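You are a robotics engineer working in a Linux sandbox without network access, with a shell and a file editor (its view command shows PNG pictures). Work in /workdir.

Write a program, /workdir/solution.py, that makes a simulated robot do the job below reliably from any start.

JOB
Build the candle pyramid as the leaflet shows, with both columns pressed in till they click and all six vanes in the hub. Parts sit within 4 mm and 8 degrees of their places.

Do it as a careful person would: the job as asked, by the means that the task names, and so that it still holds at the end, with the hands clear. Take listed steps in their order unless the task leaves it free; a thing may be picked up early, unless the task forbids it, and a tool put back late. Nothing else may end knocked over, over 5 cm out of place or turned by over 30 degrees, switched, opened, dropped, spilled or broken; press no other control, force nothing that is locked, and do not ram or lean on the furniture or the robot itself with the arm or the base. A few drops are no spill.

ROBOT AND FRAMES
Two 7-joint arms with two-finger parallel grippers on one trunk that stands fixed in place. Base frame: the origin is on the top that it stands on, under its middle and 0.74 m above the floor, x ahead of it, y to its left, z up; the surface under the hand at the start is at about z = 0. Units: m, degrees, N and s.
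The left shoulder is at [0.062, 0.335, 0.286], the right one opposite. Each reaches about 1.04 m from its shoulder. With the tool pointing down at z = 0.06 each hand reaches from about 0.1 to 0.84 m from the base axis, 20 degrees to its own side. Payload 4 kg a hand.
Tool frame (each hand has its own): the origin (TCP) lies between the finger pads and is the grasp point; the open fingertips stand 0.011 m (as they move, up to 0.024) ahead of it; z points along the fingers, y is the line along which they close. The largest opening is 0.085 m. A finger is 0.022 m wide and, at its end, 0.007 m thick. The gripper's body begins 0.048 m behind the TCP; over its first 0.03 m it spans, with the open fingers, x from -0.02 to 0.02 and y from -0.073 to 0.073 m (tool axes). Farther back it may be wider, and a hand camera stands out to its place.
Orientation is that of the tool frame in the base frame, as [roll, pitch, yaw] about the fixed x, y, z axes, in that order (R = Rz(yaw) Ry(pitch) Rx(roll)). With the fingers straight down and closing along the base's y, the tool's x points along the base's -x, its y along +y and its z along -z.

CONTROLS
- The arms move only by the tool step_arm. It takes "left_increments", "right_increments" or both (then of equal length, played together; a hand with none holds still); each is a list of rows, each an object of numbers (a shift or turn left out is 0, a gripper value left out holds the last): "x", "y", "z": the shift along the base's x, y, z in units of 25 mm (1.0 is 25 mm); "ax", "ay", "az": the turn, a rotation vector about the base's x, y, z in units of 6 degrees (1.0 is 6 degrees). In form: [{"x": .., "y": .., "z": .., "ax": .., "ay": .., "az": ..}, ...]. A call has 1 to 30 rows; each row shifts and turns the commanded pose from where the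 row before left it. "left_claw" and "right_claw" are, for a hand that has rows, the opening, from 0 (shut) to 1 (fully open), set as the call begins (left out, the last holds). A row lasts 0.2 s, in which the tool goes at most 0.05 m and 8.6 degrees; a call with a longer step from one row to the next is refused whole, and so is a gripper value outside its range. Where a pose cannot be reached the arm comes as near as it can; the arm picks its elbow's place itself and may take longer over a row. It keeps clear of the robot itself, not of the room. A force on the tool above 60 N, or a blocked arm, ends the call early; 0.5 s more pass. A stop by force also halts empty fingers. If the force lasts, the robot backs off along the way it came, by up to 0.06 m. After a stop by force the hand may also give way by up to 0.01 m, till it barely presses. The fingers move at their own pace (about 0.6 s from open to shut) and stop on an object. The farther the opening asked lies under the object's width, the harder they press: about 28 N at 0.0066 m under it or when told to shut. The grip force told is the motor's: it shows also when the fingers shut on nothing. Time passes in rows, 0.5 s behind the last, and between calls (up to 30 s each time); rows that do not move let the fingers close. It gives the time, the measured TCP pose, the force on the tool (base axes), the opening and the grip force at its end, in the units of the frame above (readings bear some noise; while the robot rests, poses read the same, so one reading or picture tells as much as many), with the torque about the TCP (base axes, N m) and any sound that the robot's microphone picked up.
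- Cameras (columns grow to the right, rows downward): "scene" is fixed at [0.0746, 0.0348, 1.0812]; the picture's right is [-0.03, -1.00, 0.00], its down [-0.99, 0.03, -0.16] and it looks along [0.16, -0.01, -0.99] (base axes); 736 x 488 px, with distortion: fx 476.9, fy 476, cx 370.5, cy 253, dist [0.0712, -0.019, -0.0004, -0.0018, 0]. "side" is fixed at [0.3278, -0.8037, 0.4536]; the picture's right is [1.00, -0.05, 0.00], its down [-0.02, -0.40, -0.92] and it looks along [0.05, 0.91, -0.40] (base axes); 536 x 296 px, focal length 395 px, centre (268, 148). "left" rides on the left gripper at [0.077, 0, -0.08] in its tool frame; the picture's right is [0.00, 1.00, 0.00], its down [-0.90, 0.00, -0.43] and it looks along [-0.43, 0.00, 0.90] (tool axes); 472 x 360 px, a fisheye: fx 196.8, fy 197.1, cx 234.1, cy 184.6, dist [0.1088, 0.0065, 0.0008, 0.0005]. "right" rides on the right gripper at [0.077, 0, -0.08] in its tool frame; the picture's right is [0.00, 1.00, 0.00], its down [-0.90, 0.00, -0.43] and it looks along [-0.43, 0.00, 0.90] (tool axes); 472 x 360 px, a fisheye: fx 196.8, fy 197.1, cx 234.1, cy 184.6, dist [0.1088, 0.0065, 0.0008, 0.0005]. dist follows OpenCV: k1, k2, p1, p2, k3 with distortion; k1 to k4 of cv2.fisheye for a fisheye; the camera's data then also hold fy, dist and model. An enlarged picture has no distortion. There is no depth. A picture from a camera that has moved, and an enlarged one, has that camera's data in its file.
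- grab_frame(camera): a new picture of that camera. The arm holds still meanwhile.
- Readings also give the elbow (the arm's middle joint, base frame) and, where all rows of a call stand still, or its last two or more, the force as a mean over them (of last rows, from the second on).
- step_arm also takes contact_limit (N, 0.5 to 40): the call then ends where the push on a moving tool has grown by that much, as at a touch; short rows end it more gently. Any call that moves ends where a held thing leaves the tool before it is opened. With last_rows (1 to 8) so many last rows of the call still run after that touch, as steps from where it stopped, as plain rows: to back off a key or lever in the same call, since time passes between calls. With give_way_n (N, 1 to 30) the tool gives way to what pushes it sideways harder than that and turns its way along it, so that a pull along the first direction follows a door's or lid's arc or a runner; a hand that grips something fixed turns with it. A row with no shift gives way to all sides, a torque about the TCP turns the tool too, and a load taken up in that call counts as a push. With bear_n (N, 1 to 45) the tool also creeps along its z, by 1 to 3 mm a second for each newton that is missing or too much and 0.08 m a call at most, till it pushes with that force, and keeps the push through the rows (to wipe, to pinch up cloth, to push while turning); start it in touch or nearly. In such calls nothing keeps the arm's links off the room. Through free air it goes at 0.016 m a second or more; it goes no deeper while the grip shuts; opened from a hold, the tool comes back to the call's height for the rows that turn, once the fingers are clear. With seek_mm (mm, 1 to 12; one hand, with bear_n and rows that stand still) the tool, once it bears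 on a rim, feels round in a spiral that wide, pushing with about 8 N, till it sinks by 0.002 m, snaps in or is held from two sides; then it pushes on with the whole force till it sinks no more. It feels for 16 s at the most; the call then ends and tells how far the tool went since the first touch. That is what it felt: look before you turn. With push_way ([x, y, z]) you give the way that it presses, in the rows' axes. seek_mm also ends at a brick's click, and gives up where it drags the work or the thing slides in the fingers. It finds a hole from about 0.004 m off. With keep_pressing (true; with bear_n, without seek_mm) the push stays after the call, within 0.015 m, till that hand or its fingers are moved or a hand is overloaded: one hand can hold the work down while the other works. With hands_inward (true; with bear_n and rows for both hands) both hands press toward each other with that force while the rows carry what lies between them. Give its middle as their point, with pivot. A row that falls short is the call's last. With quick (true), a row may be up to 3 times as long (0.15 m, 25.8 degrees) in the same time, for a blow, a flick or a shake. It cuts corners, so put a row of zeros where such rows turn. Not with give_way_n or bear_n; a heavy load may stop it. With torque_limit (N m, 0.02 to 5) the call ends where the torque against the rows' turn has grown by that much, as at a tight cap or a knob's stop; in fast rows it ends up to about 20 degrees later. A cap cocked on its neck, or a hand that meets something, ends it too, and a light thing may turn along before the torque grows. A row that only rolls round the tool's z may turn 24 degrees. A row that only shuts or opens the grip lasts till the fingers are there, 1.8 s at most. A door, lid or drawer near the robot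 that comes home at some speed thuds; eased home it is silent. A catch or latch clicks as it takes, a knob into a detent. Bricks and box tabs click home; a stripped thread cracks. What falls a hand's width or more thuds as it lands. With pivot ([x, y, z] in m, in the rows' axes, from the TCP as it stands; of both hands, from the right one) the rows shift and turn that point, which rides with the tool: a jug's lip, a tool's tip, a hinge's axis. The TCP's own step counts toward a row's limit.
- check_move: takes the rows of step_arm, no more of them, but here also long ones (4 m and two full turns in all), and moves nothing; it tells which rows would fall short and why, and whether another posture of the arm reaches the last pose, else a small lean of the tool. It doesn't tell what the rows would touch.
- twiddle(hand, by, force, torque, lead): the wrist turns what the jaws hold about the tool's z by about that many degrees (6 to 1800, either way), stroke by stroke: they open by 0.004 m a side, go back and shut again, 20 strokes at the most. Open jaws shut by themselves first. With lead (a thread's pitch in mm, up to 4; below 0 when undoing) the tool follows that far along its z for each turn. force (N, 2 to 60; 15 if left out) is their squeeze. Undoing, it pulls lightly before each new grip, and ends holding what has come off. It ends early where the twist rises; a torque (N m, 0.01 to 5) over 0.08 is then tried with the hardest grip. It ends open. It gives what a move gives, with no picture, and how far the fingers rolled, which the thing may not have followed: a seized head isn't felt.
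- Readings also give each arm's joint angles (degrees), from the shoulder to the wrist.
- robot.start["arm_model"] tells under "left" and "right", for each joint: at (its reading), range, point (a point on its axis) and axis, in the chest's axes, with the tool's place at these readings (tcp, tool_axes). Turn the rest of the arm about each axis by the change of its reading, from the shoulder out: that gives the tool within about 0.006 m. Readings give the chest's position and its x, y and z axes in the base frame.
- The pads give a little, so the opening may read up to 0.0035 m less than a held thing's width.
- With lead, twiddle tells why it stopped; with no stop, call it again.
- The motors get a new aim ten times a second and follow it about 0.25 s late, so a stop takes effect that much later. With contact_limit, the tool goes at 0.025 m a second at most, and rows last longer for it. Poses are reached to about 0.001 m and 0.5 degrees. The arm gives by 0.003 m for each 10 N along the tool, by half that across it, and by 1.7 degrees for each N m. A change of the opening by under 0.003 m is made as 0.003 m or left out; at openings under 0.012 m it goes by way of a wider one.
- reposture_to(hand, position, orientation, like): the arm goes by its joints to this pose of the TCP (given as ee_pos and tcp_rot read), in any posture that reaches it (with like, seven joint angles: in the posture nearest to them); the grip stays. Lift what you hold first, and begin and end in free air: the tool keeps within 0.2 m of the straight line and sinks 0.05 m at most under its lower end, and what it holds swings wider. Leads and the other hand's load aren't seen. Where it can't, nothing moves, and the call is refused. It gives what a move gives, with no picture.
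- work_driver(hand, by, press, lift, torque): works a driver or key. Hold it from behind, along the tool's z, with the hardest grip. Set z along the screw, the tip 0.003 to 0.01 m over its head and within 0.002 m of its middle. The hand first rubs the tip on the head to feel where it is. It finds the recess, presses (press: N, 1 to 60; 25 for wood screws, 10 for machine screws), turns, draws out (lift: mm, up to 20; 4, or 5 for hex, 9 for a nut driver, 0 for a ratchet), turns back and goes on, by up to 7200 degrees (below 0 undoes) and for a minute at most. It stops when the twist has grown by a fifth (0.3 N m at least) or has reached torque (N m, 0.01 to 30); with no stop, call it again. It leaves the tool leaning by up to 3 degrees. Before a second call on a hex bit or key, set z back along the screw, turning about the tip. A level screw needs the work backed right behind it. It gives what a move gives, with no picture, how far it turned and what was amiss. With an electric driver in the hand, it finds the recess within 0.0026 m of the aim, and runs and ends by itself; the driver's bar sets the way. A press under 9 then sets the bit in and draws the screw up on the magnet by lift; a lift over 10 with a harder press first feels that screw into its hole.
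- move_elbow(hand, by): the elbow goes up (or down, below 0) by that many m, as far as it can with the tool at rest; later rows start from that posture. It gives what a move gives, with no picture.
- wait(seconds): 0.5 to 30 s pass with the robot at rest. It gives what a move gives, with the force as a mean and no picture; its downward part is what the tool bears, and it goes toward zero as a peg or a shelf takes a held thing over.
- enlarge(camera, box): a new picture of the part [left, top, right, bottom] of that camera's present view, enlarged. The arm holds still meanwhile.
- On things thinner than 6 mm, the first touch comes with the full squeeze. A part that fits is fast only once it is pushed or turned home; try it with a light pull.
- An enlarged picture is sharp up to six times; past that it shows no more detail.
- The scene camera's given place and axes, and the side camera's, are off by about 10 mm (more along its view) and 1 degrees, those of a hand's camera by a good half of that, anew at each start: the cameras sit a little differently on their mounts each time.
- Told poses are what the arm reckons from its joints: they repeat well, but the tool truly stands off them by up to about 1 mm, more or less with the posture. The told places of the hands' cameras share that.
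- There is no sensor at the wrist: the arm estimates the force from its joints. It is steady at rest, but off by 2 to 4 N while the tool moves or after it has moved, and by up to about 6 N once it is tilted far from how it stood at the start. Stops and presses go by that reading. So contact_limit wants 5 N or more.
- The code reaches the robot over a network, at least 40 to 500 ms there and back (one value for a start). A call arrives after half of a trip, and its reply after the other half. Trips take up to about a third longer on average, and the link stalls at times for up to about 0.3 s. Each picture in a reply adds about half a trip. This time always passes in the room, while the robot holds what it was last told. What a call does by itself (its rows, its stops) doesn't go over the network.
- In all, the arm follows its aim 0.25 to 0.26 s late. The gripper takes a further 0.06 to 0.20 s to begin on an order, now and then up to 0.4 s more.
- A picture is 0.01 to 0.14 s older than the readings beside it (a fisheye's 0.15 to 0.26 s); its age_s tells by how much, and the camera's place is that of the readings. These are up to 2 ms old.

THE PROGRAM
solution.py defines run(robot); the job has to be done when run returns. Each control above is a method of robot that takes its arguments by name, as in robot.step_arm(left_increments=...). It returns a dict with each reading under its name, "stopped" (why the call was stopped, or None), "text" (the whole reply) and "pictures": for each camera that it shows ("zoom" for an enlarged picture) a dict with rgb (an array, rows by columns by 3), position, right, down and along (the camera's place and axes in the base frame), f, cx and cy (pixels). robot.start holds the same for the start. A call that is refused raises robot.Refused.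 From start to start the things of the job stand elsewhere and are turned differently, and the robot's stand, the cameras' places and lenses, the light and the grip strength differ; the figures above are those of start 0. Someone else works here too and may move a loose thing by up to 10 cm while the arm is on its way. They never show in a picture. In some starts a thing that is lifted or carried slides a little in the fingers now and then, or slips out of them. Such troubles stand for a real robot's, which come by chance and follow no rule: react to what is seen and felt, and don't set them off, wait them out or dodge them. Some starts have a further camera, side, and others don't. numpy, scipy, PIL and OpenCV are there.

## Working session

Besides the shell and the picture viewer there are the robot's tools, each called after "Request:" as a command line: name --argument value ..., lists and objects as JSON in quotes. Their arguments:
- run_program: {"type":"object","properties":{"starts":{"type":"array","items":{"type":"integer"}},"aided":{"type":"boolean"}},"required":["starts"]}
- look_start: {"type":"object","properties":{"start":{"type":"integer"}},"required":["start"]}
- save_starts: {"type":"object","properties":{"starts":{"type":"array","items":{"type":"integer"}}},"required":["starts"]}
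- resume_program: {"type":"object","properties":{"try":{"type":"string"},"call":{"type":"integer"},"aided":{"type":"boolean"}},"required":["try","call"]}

Start 0 reads:
t: 0.0
left_ee_pos: [0.5422, 0.0367, 0.3168]
left_tcp_rot: [-179.9, 0.0, -180.0]
left_wrist_force: [0.0, 0.0, 0.0]
left_wrist_torque: [0.0, 0.0, 0.0]
left_opening: 0.0852
left_finger_force: 0.1
left_joint angles: [21.7, 38.1, -21.9, 52.8, 13.3, 91.1, 141.1]
left_elbow: [0.302, 0.24, 0.618]
right_ee_pos: [0.3689, -0.2742, 0.3326]
right_tcp_rot: [-180.0, 0.0, 180.0]
right_wrist_force: [0.0, 0.0, 0.0]
right_wrist_torque: [0.0, 0.0, 0.0]
right_opening: 0.0852
right_finger_force: 0.0
right_joint angles: [117.8, -31.9, 71.8, 102.5, 30.2, 88.7, 130.3]
right_elbow: [0.1698, -0.5179, 0.6462]
chest position: [-0.0002, 0.0001, 0.2857]
chest axes: [[1.0, 0.0, 0.0], [0.0, 1.0, 0.0], [0.0, 0.0, 1.0]]
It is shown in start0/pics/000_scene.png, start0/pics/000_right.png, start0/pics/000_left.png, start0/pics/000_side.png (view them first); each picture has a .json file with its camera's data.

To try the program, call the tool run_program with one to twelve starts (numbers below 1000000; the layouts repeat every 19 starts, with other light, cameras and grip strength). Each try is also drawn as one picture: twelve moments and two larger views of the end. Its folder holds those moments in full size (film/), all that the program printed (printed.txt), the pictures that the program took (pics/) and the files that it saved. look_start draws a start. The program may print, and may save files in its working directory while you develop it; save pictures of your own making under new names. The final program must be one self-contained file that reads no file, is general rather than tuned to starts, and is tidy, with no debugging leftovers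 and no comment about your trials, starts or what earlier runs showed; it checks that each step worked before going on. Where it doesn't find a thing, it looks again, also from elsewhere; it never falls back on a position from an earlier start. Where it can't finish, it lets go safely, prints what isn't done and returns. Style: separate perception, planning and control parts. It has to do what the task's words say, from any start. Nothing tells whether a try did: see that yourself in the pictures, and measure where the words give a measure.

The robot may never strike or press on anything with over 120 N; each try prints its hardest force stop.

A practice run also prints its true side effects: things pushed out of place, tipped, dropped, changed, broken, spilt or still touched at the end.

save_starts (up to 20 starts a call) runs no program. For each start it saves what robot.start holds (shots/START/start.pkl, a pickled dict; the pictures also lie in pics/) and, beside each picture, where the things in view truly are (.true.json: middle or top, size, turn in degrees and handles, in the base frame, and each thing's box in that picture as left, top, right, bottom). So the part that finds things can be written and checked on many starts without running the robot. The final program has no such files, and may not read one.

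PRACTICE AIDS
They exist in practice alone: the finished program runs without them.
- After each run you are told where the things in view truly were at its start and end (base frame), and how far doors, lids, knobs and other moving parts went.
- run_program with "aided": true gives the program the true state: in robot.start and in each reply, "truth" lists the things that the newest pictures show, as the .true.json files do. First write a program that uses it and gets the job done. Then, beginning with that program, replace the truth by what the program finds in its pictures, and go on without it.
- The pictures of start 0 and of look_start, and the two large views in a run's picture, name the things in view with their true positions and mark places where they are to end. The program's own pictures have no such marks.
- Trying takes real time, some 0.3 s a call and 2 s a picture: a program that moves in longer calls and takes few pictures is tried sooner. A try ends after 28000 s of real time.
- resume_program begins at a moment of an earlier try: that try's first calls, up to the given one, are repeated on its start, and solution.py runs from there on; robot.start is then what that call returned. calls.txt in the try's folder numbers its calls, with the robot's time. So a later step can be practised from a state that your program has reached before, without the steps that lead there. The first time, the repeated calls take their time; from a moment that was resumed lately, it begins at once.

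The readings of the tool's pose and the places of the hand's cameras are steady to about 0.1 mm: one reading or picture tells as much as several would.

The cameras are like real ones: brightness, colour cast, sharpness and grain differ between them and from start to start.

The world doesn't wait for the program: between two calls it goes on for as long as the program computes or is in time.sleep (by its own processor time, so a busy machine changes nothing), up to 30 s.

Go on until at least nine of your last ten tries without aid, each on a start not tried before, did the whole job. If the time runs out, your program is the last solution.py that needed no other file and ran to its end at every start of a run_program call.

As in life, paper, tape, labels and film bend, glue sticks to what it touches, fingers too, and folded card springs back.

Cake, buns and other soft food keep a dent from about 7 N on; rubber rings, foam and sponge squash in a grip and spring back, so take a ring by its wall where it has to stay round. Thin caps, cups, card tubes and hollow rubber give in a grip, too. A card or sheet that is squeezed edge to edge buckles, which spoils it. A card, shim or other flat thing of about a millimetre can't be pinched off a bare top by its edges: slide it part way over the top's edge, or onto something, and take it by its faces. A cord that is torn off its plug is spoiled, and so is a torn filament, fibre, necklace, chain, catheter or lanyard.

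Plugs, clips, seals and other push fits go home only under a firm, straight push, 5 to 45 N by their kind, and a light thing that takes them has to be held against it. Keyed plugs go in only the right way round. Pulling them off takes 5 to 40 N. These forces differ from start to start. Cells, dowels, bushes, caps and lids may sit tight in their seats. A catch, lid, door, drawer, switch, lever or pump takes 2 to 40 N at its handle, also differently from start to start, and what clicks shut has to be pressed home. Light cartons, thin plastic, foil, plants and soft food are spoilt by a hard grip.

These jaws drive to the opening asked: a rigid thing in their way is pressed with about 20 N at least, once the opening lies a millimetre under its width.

```bash
cd /workdir && ls -laR . | head -60 && cat start0/pics/*.json && nproc && free -g && python3 -c "import cv2, scipy, numpy; print(cv2.__version__, scipy.__version__, numpy.__version__)"
```

```text
.:
total 16
drwxr-xr-x  4 agent agent 4096 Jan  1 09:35 .
drwxr-xr-x 22 root  root  4096 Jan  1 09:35 ..
drwxr-xr-x  2 agent agent 4096 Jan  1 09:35 pics
drwxr-xr-x  3 agent agent 4096 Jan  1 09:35 start0

./pics:
total 8
drwxr-xr-x 2 agent agent 4096 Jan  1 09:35 .
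drwxr-xr-x 4 agent agent 4096 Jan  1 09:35 ..

./start0:
total 12
drwxr-xr-x 3 agent agent 4096 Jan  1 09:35 .
drwxr-xr-x 4 agent agent 4096 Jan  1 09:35 ..
drwxr-xr-x 2 agent agent 4096 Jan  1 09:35 pics

./start0/pics:
total 1384
drwxr-xr-x 2 agent agent   4096 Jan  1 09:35 .
drwxr-xr-x 3 agent agent   4096 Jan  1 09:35 ..
-rw-r--r-- 1 agent agent    272 Jan  1  1970 000_left.json
-rw-r--r-- 1 agent agent 286435 Jan  1  1970 000_left.png
-rw-r--r-- 1 agent agent    272 Jan  1  1970 000_right.json
-rw-r--r-- 1 agent agent 270802 Jan  1  1970 000_right.png
-rw-r--r-- 1 agent agent    275 Jan  1  1970 000_scene.json
-rw-r--r-- 1 agent agent 564286 Jan  1  1970 000_scene.png
-rw-r--r-- 1 agent agent    198 Jan  1  1970 000_side.json
-rw-r--r-- 1 agent agent 265739 Jan  1  1970 000_side.png
{"position": [0.4655, 0.0373, 0.3961], "right": [0.0012, 1.0, -0.0004], "down": [0.9021, -0.0009, 0.4316], "along": [0.4316, -0.0009, -0.9021], "f": 196.8, "cx": 234.1, "cy": 184.6, "fy": 197.1, "dist": [0.1088, 0.0065, 0.0008, 0.0005], "model": "fisheye", "age_s": 0.168}{"position": [0.2917, -0.2744, 0.4126], "right": [-0.0003, 1.0, 0.0013], "down": [0.9023, -0.0003, 0.4311], "along": [0.4311, 0.0013, -0.9023], "f": 196.8, "cx": 234.1, "cy": 184.6, "fy": 197.1, "dist": [0.1088, 0.0065, 0.0008, 0.0005], "model": "fisheye", "age_s": 0.205}{"position": [0.0746, 0.0348, 1.0812], "right": [-0.031, -0.9995, 0.0], "down": [-0.9865, 0.0306, -0.1608], "along": [0.1607, -0.005, -0.987], "f": 476.9, "cx": 370.5, "cy": 253.0, "fy": 476.0, "dist": [0.0712, -0.019, -0.0004, -0.0018, 0], "model": "radial", "age_s": 0.028}{"position": [0.3278, -0.8037, 0.4536], "right": [0.9986, -0.053, 0.0], "down": [-0.0213, -0.4019, -0.9154], "along": [0.0485, 0.9141, -0.4025], "f": 395.1, "cx": 268.0, "cy": 148.0,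 "age_s": 0.037}2
               total        used        free      shared  buff/cache   available
Mem:               3           0           3           0           0           3
Swap:              0           0           0
4.12.0 1.16.1 2.3.5
```

View /workdir/start0/pics/000_scene.png

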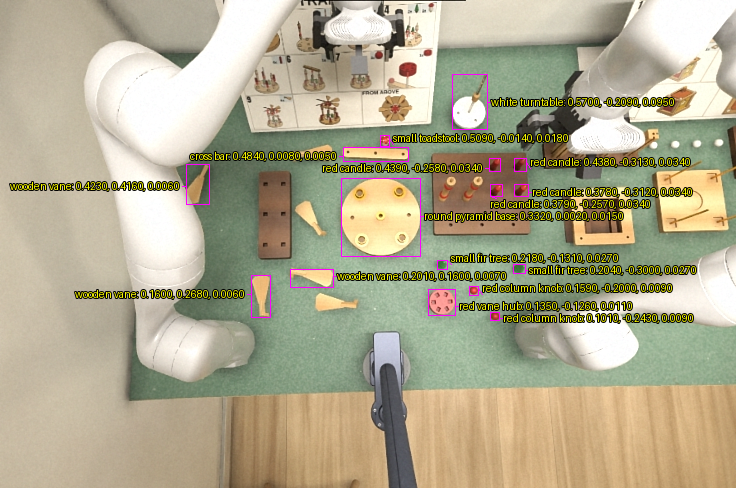

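View /workdir/start0/pics/000_right.png

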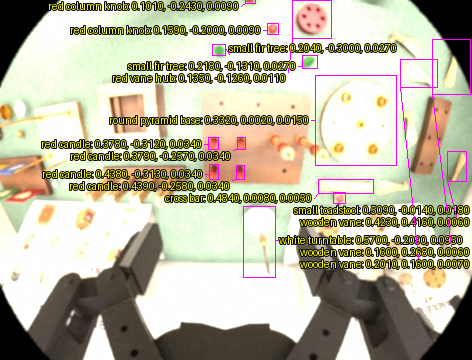

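View /workdir/start0/pics/000_left.png

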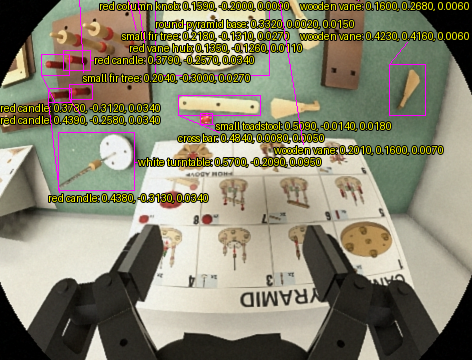

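View /workdir/start0/pics/000_side.png

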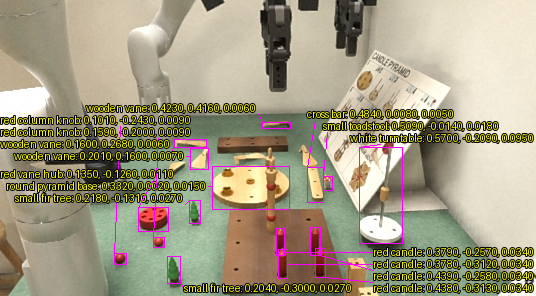

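Request:
save_starts --starts '[0,1,2,3,4,5,6,7,8,9,10,11,12,13,14,15,16,17,18]'

```text
shots/0: start.pkl, pics/000_scene.true.json, pics/000_right.true.json, pics/000_left.true.json, pics/000_side.true.json
shots/1: start.pkl, pics/000_scene.true.json, pics/000_right.true.json, pics/000_left.true.json, pics/000_side.true.json
shots/2: start.pkl, pics/000_scene.true.json, pics/000_right.true.json, pics/000_left.true.json, pics/000_side.true.json
shots/3: start.pkl, pics/000_scene.true.json, pics/000_right.true.json, pics/000_left.true.json, pics/000_side.true.json
shots/4: start.pkl, pics/000_scene.true.json, pics/000_right.true.json, pics/000_left.true.json, pics/000_side.true.json
shots/5: start.pkl, pics/000_scene.true.json, pics/000_right.true.json, pics/000_left.true.json, pics/000_side.true.json
shots/6: start.pkl, pics/000_scene.true.json, pics/000_right.true.json, pics/000_left.true.json, pics/000_side.true.json
shots/7: start.pkl, pics/000_scene.true.json, pics/000_right.true.json, pics/000_left.true.json, pics/000_side.true.json
shots/8: start.pkl, pics/000_scene.true.json, pics/000_right.true.json, pics/000_left.true.json, pics/000_side.true.json
shots/9: start.pkl, pics/000_scene.true.json, pics/000_right.true.json, pics/000_left.true.json, pics/000_side.true.json
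shots/10: start.pkl, pics/000_scene.true.json, pics/000_right.true.json, pics/000_left.true.json, pics/000_side.true.json
shots/11: start.pkl, pics/000_scene.true.json, pics/000_right.true.json, pics/000_left.true.json, pics/000_side.true.json
shots/12: start.pkl, pics/000_scene.true.json, pics/000_right.true.json, pics/000_left.true.json, pics/000_side.true.json
shots/13: start.pkl, pics/000_scene.true.json, pics/000_right.true.json, pics/000_left.true.json, pics/000_side.true.json
shots/14: start.pkl, pics/000_scene.true.json, pics/000_right.true.json, pics/000_left.true.json, pics/000_side.true.json
shots/15: start.pkl, pics/000_scene.true.json, pics/000_right.true.json, pics/000_left.true.json, pics/000_side.true.json
shots/16: start.pkl, pics/000_scene.true.json, pics/000_right.true.json, pics/000_left.true.json, pics/000_side.true.json
shots/17: start.pkl, pics/000_scene.true.json, pics/000_right.true.json, pics/000_left.true.json, pics/000_side.true.json
shots/18: start.pkl, pics/000_scene.true.json, pics/000_right.true.json, pics/000_left.true.json, pics/000_side.true.json
```

Request:
look_start --start 1

```text
t: 0.0
left_ee_pos: [0.4227, 0.1821, 0.3029]
left_tcp_rot: [180.0, 0.1, -179.9]
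left_wrist_force: [0.0, 0.0, 0.0]
left_wrist_torque: [0.0, 0.0, 0.0]
left_opening: 0.0851
left_finger_force: 0.1
left_joint angles: [-7.1, 15.7, -37.8, 92.5, 9.9, 75.1, 147.6]
left_elbow: [0.169, 0.3502, 0.692]
right_ee_pos: [0.4765, -0.2615, 0.3048]
right_tcp_rot: [179.9, 0.0, -180.0]
right_wrist_force: [0.0, 0.0, 0.0]
right_wrist_torque: [0.0, 0.0, 0.0]
right_opening: 0.0851
right_finger_force: 0.0
right_joint angles: [-35.7, 35.7, -78.3, 86.3, 34.9, 86.2, 137.3]
right_elbow: [0.2491, -0.479, 0.6311]
chest position: [0.0, 0.0, 0.2858]
chest axes: [[1.0, 0.0004, 0.0], [-0.0004, 1.0, 0.0], [0.0, 0.0, 1.0]]
pictures: runs/002_start1/pics/000_scene.png, runs/002_start1/pics/000_right.png, runs/002_start1/pics/000_left.png, runs/002_start1/pics/000_side.png
```

```bash
cd /workdir && ls shots/0 shots/0/pics; python3 -c "
import json
d=json.load(open('shots/0/pics/000_scene.true.json'))
print(type(d))
for x in (d if isinstance(d,list) else d.items()): print(x)
"; python3 -c "
import pickle
s=pickle.load(open('shots/0/start.pkl','rb'))
for k,v in s.items():
    if k!='pictures': print(k, v)
print({k:{a:(b if a!='rgb' else b.shape) for a,b in v.items()} for k,v in s['pictures'].items()})
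"
```

```text
shots/0:
pics
start.pkl

shots/0/pics:
000_left.json
000_left.png
000_left.true.json
000_right.json
000_right.png
000_right.true.json
000_scene.json
000_scene.png
000_scene.true.json
000_side.json
000_side.png
000_side.true.json
<class 'dict'>
('time_s', 0.0)
('things', [{'name': 'round pyramid base', 'centre': [0.332, 0.002, 0.015], 'size': [0.18, 0.18, 0.029], 'yaw': -89.0, 'tilt': 0, 'foot_top_z': [0.0, 0.029], 'box': [341, 178, 420, 256]}, {'name': 'red column knob', 'centre': [0.159, -0.2, 0.009], 'size': [0.019, 0.019, 0.017], 'yaw': 133.0, 'tilt': 0, 'foot_top_z': [0.0, 0.017], 'box': [469, 286, 478, 295]}, {'name': 'red column knob', 'centre': [0.101, -0.243, 0.009], 'size': [0.019, 0.019, 0.017], 'yaw': 70.0, 'tilt': 0, 'foot_top_z': [0.0, 0.017], 'box': [490, 312, 499, 320]}, {'name': 'white turntable', 'centre': [0.57, -0.209, 0.095], 'size': [0.076, 0.075, 0.19], 'yaw': -176.0, 'tilt': 0, 'foot_top_z': [0.0, 0.19], 'box': [452, 74, 487, 129]}, {'name': 'small toadstool', 'centre': [0.509, -0.014, 0.018], 'size': [0.021, 0.021, 0.035], 'yaw': -162.0, 'tilt': 0, 'foot_top_z': [0.0, 0.035], 'box': [380, 135, 389, 146]}, {'name': 'small fir tree', 'centre': [0.218, -0.131, 0.027], 'size': [0.021, 0.021, 0.053], 'yaw': -27.0, 'tilt': 0, 'foot_top_z': [0.0, 0.053], 'box': [437, 260, 447, 269]}, {'name': 'small fir tree', 'centre': [0.204, -0.3, 0.027], 'size': [0.021, 0.021, 0.053], 'yaw': -117.0, 'tilt': 0, 'foot_top_z': [0.0, 0.053], 'box': [513, 264, 525, 273]}, {'name': 'red candle', 'centre': [0.379, -0.257, 0.034], 'size': [0.014, 0.014, 0.06], 'yaw': -91.0, 'tilt': 0, 'foot_top_z': [0.004, 0.064], 'box': [490, 184, 502, 196]}, {'name': 'red candle', 'centre': [0.378, -0.312, 0.034], 'size': [0.014, 0.014, 0.06], 'yaw': -91.0, 'tilt': 0, 'foot_top_z':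 [0.004, 0.064], 'box': [514, 184, 528, 196]}, {'name': 'red candle', 'centre': [0.439, -0.258, 0.034], 'size': [0.014, 0.014, 0.06], 'yaw': -91.0, 'tilt': 0, 'foot_top_z': [0.004, 0.064], 'box': [489, 158, 500, 171]}, {'name': 'red candle', 'centre': [0.438, -0.313, 0.034], 'size': [0.014, 0.014, 0.06], 'yaw': -91.0, 'tilt': 0, 'foot_top_z': [0.004, 0.064], 'box': [514, 158, 526, 171]}, {'name': 'cross bar', 'centre': [0.484, 0.008, 0.005], 'size': [0.152, 0.024, 0.01], 'yaw': -94.0, 'tilt': 0, 'foot_top_z': [0.0, 0.01], 'box': [343, 147, 408, 161]}, {'name': 'red vane hub', 'centre': [0.135, -0.126, 0.011], 'size': [0.056, 0.055, 0.022], 'yaw': 92.0, 'tilt': 0, 'foot_top_z': [0.0, 0.022], 'box': [428, 289, 455, 315]}, {'name': 'wooden vane', 'centre': [0.423, 0.416, 0.006], 'size': [0.092, 0.035, 0.028], 'yaw': 151.0, 'tilt': 32, 'foot_top_z': [-0.023, 0.035], 'box': [186, 164, 209, 204]}, {'name': 'wooden vane', 'centre': [0.16, 0.268, 0.006], 'size': [0.092, 0.035, 0.028], 'yaw': 5.0, 'tilt': 32, 'foot_top_z': [-0.023, 0.035], 'box': [251, 275, 270, 317]}, {'name': 'wooden vane', 'centre': [0.201, 0.16, 0.007], 'size': [0.092, 0.035, 0.028], 'yaw': -102.0, 'tilt': 39, 'foot_top_z': [-0.022, 0.036], 'box': [290, 269, 333, 287]}])
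stopped None
text t: 0.0
left_ee_pos: [0.5422, 0.0367, 0.3168]
left_tcp_rot: [-179.9, 0.0, -180.0]
left_wrist_force: [0.0, 0.0, 0.0]
left_wrist_torque: [0.0, 0.0, 0.0]
left_opening: 0.0852
left_finger_force: 0.1
left_joint angles: [21.7, 38.1, -21.9, 52.8, 13.3, 91.1, 141.1]
left_elbow: [0.302, 0.24, 0.618]
right_ee_pos: [0.3689, -0.2742, 0.3326]
right_tcp_rot: [-180.0, 0.0, 180.0]
right_wrist_force: [0.0, 0.0, 0.0]
right_wrist_torque: [0.0, 0.0, 0.0]
right_opening: 0.0852
right_finger_force: 0.0
right_joint angles: [117.8, -31.9, 71.8, 102.5, 30.2, 88.7, 130.3]
right_elbow: [0.1698, -0.5179, 0.6462]
chest position: [-0.0002, 0.0001, 0.2857]
chest axes: [[1.0, 0.0, 0.0], [0.0, 1.0, 0.0], [0.0, 0.0, 1.0]]
t 0.0
left_ee_pos [0.5422, 0.0367, 0.3168]
left_tcp_rot [-179.9, 0.0, -180.0]
left_wrist_force [0.0, 0.0, 0.0]
left_wrist_torque [0.0, 0.0, 0.0]
left_opening 0.0852
left_finger_force 0.1
left_joint angles [21.7, 38.1, -21.9, 52.8, 13.3, 91.1, 141.1]
left_elbow [0.302, 0.24, 0.618]
right_ee_pos [0.3689, -0.2742, 0.3326]
right_tcp_rot [-180.0, 0.0, 180.0]
right_wrist_force [0.0, 0.0, 0.0]
right_wrist_torque [0.0, 0.0, 0.0]
right_opening 0.0852
right_finger_force 0.0
right_joint angles [117.8, -31.9, 71.8, 102.5, 30.2, 88.7, 130.3]
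right_elbow [0.1698, -0.5179, 0.6462]
chest position [-0.0002, 0.0001, 0.2857]
chest axes [[1.0, 0.0, 0.0], [0.0, 1.0, 0.0], [0.0, 0.0, 1.0]]
arm_model {'left': {'at': [21.68, 38.11, -21.93, 52.77, 13.28, 91.06, 141.05], 'range': [[-175.0, 175.0], [-126.0, 126.0], [-175.0, 175.0], [2.0, 145.0], [-175.0, 175.0], [-117.0, 117.0], [-175.0, 175.0]], 'point': [[0.06, 0.33, -0.1283], [0.062, 0.335, 0.0], [0.185, 0.293, 0.1656], [0.3017, 0.2402, 0.3326], [0.4598, 0.1043, 0.3382], [0.5421, 0.0376, 0.3404], [0.5421, 0.0371, 0.1729]], 'axis': [[0.0, 0.0, -1.0], [0.3693, 0.9293, 0.0], [0.5736, -0.228, 0.7868], [0.6157, 0.7536, -0.2305], [0.7773, -0.6288, 0.0202], [0.629, 0.7774, -0.0009], [0.0008, -0.0018, -1.0]], 'slides': [False, False, False, False, False, False, False], 'tcp': [0.5422, 0.0369, 0.0309], 'tool_axes': [[-1.0, 0.0004, -0.0008], [0.0004, 1.0, -0.0018], [0.0008, -0.0018, -1.0]]}, 'right': {'at': [117.82, -31.92, 71.82, 102.51, 30.18, 88.71, 130.31], 'range': [[-175.0, 175.0], [-126.0, 126.0], [-175.0, 175.0], [2.0, 145.0], [-175.0, 175.0], [-117.0, 117.0], [-175.0, 175.0]], 'point': [[0.06, -0.33, -0.1283], [0.0648, -0.3275, 0.0], [0.1223, -0.4229, 0.1786], [0.1701, -0.5177, 0.3604], [0.3006, -0.3551, 0.3588], [0.3689, -0.2741, 0.3564], [0.3688, -0.2741, 0.189]], 'axis': [[0.0, 0.0, 1.0], [-0.8844, -0.4667, 0.0], [-0.2468, 0.4677, -0.8488], [-0.6523, 0.5675, 0.5024], [-0.6462, -0.7629, 0.0227], [-0.763, 0.6463, -0.0002], [0.0, 0.0003, 1.0]], 'slides': [False, False, False, False, False, False, False], 'tcp': [0.3688, -0.2741, 0.0469], 'tool_axes': [[-1.0, -0.0008, 0.0], [-0.0008, 1.0, -0.0003], [0.0, -0.0003, -1.0]]}}
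{'scene': {'position': array([0.0746, 0.0348, 1.0812]), 'right': array([-0.031 , -0.9995,  0.    ]), 'down': array([-0.9865,  0.0306, -0.1608]), 'along': array([ 0.1607, -0.005 , -0.987 ]), 'f': 476.9, 'cx': 370.5, 'cy': 253.0, 'fy': 476.0, 'dist': array([ 0.0712, -0.019 , -0.0004, -0.0018,  0.    ]), 'model': 'radial', 'age_s': 0.028, 'rgb': (488, 736, 3)}, 'right': {'position': array([ 0.2917, -0.2744,  0.4126]), 'right': array([-3.0e-04,  1.0e+00,  1.3e-03]), 'down': array([ 9.023e-01, -3.000e-04,  4.311e-01]), 'along': array([ 0.4311,  0.0013, -0.9023]), 'f': 196.8, 'cx': 234.1, 'cy': 184.6, 'fy': 197.1, 'dist': array([0.1088, 0.0065, 0.0008, 0.0005]), 'model': 'fisheye', 'age_s': 0.205, 'rgb': (360, 472, 3)}, 'left': {'position': array([0.4655, 0.0373, 0.3961]), 'right': array([ 1.2e-03,  1.0e+00, -4.0e-04]), 'down': array([ 9.021e-01, -9.000e-04,  4.316e-01]), 'along': array([ 4.316e-01, -9.000e-04, -9.021e-01]), 'f': 196.8, 'cx': 234.1, 'cy': 184.6, 'fy': 197.1, 'dist': array([0.1088, 0.0065, 0.0008, 0.0005]), 'model': 'fisheye', 'age_s': 0.168, 'rgb': (360, 472, 3)}, 'side': {'position': array([ 0.3278, -0.8037,  0.4536]), 'right': array([ 0.9986, -0.053 ,  0.    ]), 'down': array([-0.0213, -0.4019, -0.9154]), 'along': array([ 0.0485,  0.9141, -0.4025]), 'f': 395.1, 'cx': 268.0, 'cy': 148.0, 'age_s': 0.037, 'rgb': (296, 536, 3)}}
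```

View /workdir/runs/002_start1/pics/000_scene.png

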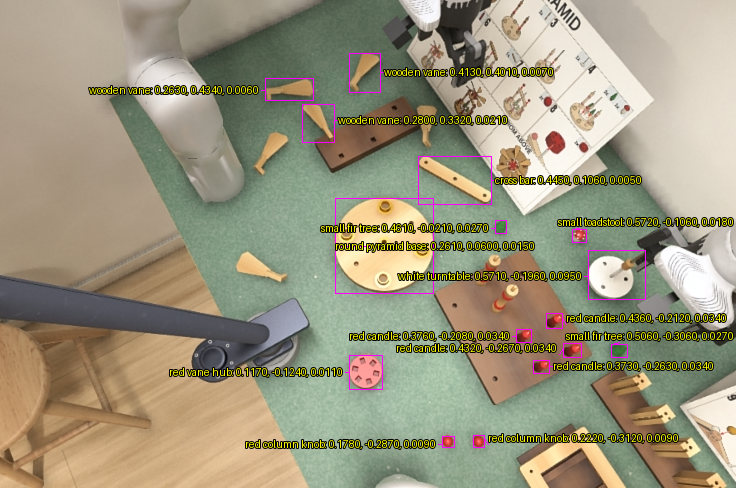

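View /workdir/shots/0/pics/000_scene.png

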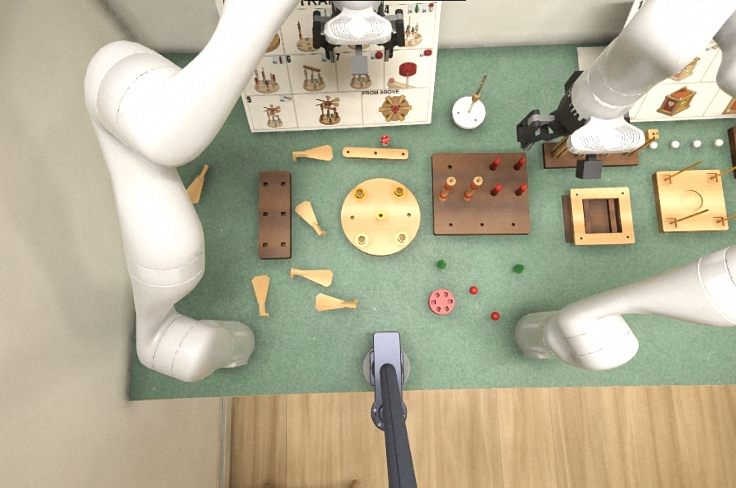

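```bash
cd /workdir && mkdir -p dev view && cat > dev/mont.py <<'E'
import sys, cv2, numpy as np
def mont(files, cols, out, scale=1.0):
    ims=[cv2.imread(f) if isinstance(f,str) else f for f in files]
    ims=[cv2.resize(i,None,fx=scale,fy=scale,interpolation=cv2.INTER_AREA if scale<1 else cv2.INTER_CUBIC) for i in ims]
    h=max(i.shape[0] for i in ims); w=max(i.shape[1] for i in ims)
    rows=(len(ims)+cols-1)//cols
    M=np.zeros((rows*h,cols*w,3),np.uint8)
    for k,i in enumerate(ims):
        r,c=divmod(k,cols); M[r*h:r*h+i.shape[0],c*w:c*w+i.shape[1]]=i
    cv2.imwrite(out,M)
if __name__=='__main__':
    mont(sys.argv[4:],int(sys.argv[2]),sys.argv[1],float(sys.argv[3]))
E
python3 dev/mont.py view/m1.png 2 1.0 shots/{2,3,4,5,6,7}/pics/000_scene.png
python3 dev/mont.py view/m2.png 2 1.0 shots/{8,9,10,11,12,13}/pics/000_scene.png
python3 dev/mont.py view/m3.png 2 1.0 shots/{14,15,16,17,18}/pics/000_scene.png
python3 -c "
import pickle,numpy as np
np.set_printoptions(precision=3,suppress=True,linewidth=200)
for i in range(19):
    s=pickle.load(open(f'shots/{i}/start.pkl','rb'))
    p=s['pictures']
    print(i,list(p),p['scene']['position'],p['scene']['along'],p['scene']['f'],p['scene']['rgb'].shape,p['left']['f'],p['left']['rgb'].shape,p['left'].get('model'),p['right']['f'], s['left_ee_pos'],s['right_ee_pos'],s['chest position'])
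"
```

```text
0 ['scene', 'right', 'left', 'side'] [0.075 0.035 1.081] [ 0.161 -0.005 -0.987] 476.9 (488, 736, 3) 196.8 (360, 472, 3) fisheye 196.8 [0.5422, 0.0367, 0.3168] [0.3689, -0.2742, 0.3326] [-0.0002, 0.0001, 0.2857]
1 ['scene', 'right', 'left', 'side'] [ 0.052 -0.235  1.039] [ 0.162  0.269 -0.95 ] 591.1 (488, 736, 3) 196.8 (360, 472, 3) fisheye 196.8 [0.4227, 0.1821, 0.3029] [0.4765, -0.2615, 0.3048] [0.0, 0.0, 0.2858]
2 ['scene', 'right', 'left', 'side'] [ 0.073 -0.151  1.119] [ 0.13   0.066 -0.989] 522.4 (488, 736, 3) 196.8 (360, 472, 3) fisheye 196.8 [0.5406, -0.054, 0.287] [0.3838, -0.5753, 0.351] [-0.0001, -0.0, 0.2858]
3 ['scene', 'right', 'left', 'side'] [ 0.084 -0.018  1.073] [ 0.202  0.109 -0.973] 537.5 (488, 736, 3) 196.8 (360, 472, 3) fisheye 196.8 [0.4404, 0.132, 0.2629] [0.4949, -0.2249, 0.3061] [-0.0002, 0.0, 0.2859]
4 ['scene', 'right', 'left', 'side'] [-0.028  0.12   1.114] [ 0.312 -0.085 -0.946] 565.1 (488, 736, 3) 196.8 (360, 472, 3) fisheye 196.8 [0.4494, 0.0976, 0.2934] [0.4578, -0.3656, 0.2704] [0.0001, 0.0001, 0.2858]
5 ['scene', 'right', 'left', 'side'] [0.07  0.426 1.103] [ 0.151 -0.243 -0.958] 512.3 (488, 736, 3) 196.8 (360, 472, 3) fisheye 196.8 [0.5572, 0.4173, 0.2563] [0.3739, -0.0407, 0.3468] [0.0, -0.0, 0.286]
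6 ['scene', 'right', 'left', 'side'] [ 0.013 -0.051  1.037] [ 0.281 -0.027 -0.959] 394.9 (488, 736, 3) 196.8 (360, 472, 3) fisheye 196.8 [0.5426, 0.034, 0.2926] [0.4644, -0.5513, 0.2906] [-0.0002, -0.0001, 0.286]
7 ['scene', 'right', 'left', 'side'] [ 0.001 -0.045  0.988] [ 0.294  0.135 -0.946] 502.7 (488, 736, 3) 196.8 (360, 472, 3) fisheye 196.8 [0.486, 0.2429, 0.3249] [0.4484, -0.1039, 0.2984] [0.0003, 0.0001, 0.2856]
8 ['scene', 'right', 'left', 'side'] [0.029 0.108 1.099] [ 0.217 -0.047 -0.975] 559.9 (488, 736, 3) 196.8 (360, 472, 3) fisheye 196.8 [0.4293, 0.1646, 0.2731] [0.4903, -0.2354, 0.2642] [-0.0001, 0.0001, 0.2857]
9 ['scene', 'right', 'left', 'side'] [ 0.051 -0.088  1.051] [ 0.227  0.072 -0.971] 508.3 (488, 736, 3) 196.8 (360, 472, 3) fisheye 196.8 [0.5401, 0.0612, 0.2926] [0.354, -0.2931, 0.3493] [-0.0, 0.0, 0.2858]
10 ['scene', 'right', 'left', 'side'] [ 0.315 -0.12   1.075] [ 0.017  0.041 -0.999] 456.2 (488, 736, 3) 196.8 (360, 472, 3) fisheye 196.8 [0.5421, 0.0383, 0.3503] [0.4415, -0.3854, 0.325] [0.0001, 0.0001, 0.2859]
11 ['scene', 'right', 'left', 'side'] [-0.047  0.038  1.12 ] [ 0.304 -0.023 -0.953] 588.8 (488, 736, 3) 196.8 (360, 472, 3) fisheye 196.8 [0.4399, 0.1342, 0.3488] [0.4804, -0.3357, 0.3107] [-0.0001, -0.0001, 0.2859]
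12 ['scene', 'right', 'left', 'side'] [0.105 0.061 1.101] [ 0.078  0.015 -0.997] 482.5 (488, 736, 3) 196.8 (360, 472, 3) fisheye 196.8 [0.4641, 0.2826, 0.346] [0.4461, -0.1106, 0.2823] [-0.0001, 0.0, 0.2858]
13 ['scene', 'right', 'left', 'side'] [ 0.1   -0.036  1.062] [ 0.185  0.051 -0.982] 530.6 (488, 736, 3) 196.8 (360, 472, 3) fisheye 196.8 [0.434, 0.152, 0.3434] [0.4828, -0.2488, 0.282] [-0.0, -0.0, 0.2859]
14 ['scene', 'right', 'left', 'side'] [-0.073 -0.119  1.084] [ 0.247 -0.019 -0.969] 506.6 (488, 736, 3) 196.8 (360, 472, 3) fisheye 196.8 [0.3767, -0.0001, 0.2644] [0.4586, -0.5963, 0.2428] [0.0002, -0.0003, 0.2857]
15 ['scene', 'right', 'left', 'side'] [-0.036  0.103  1.013] [ 0.291  0.03  -0.956] 504.6 (488, 736, 3) 196.8 (360, 472, 3) fisheye 196.8 [0.5012, 0.3204, 0.2801] [0.4338, -0.1525, 0.3137] [0.0, -0.0001, 0.2858]
16 ['scene', 'right', 'left', 'side'] [0.032 0.066 1.1  ] [ 0.183 -0.16  -0.97 ] 418.6 (488, 736, 3) 196.8 (360, 472, 3) fisheye 196.8 [0.543, 0.0167, 0.2959] [0.4334, -0.4257, 0.3232] [0.0, -0.0002, 0.2858]
17 ['scene', 'right', 'left', 'side'] [0.031 0.144 1.089] [ 0.206 -0.031 -0.978] 461.4 (488, 736, 3) 196.8 (360, 472, 3) fisheye 196.8 [0.4769, 0.2598, 0.256] [0.4376, -0.1392, 0.2619] [0.0, 0.0, 0.2858]
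18 ['scene', 'right', 'left', 'side'] [ 0.073 -0.038  1.056] [ 0.209  0.026 -0.978] 476.8 (488, 736, 3) 196.8 (360, 472, 3) fisheye 196.8 [0.4511, 0.0902, 0.2946] [0.3624, -0.2831, 0.3388] [-0.0002, 0.0001, 0.2859]
```

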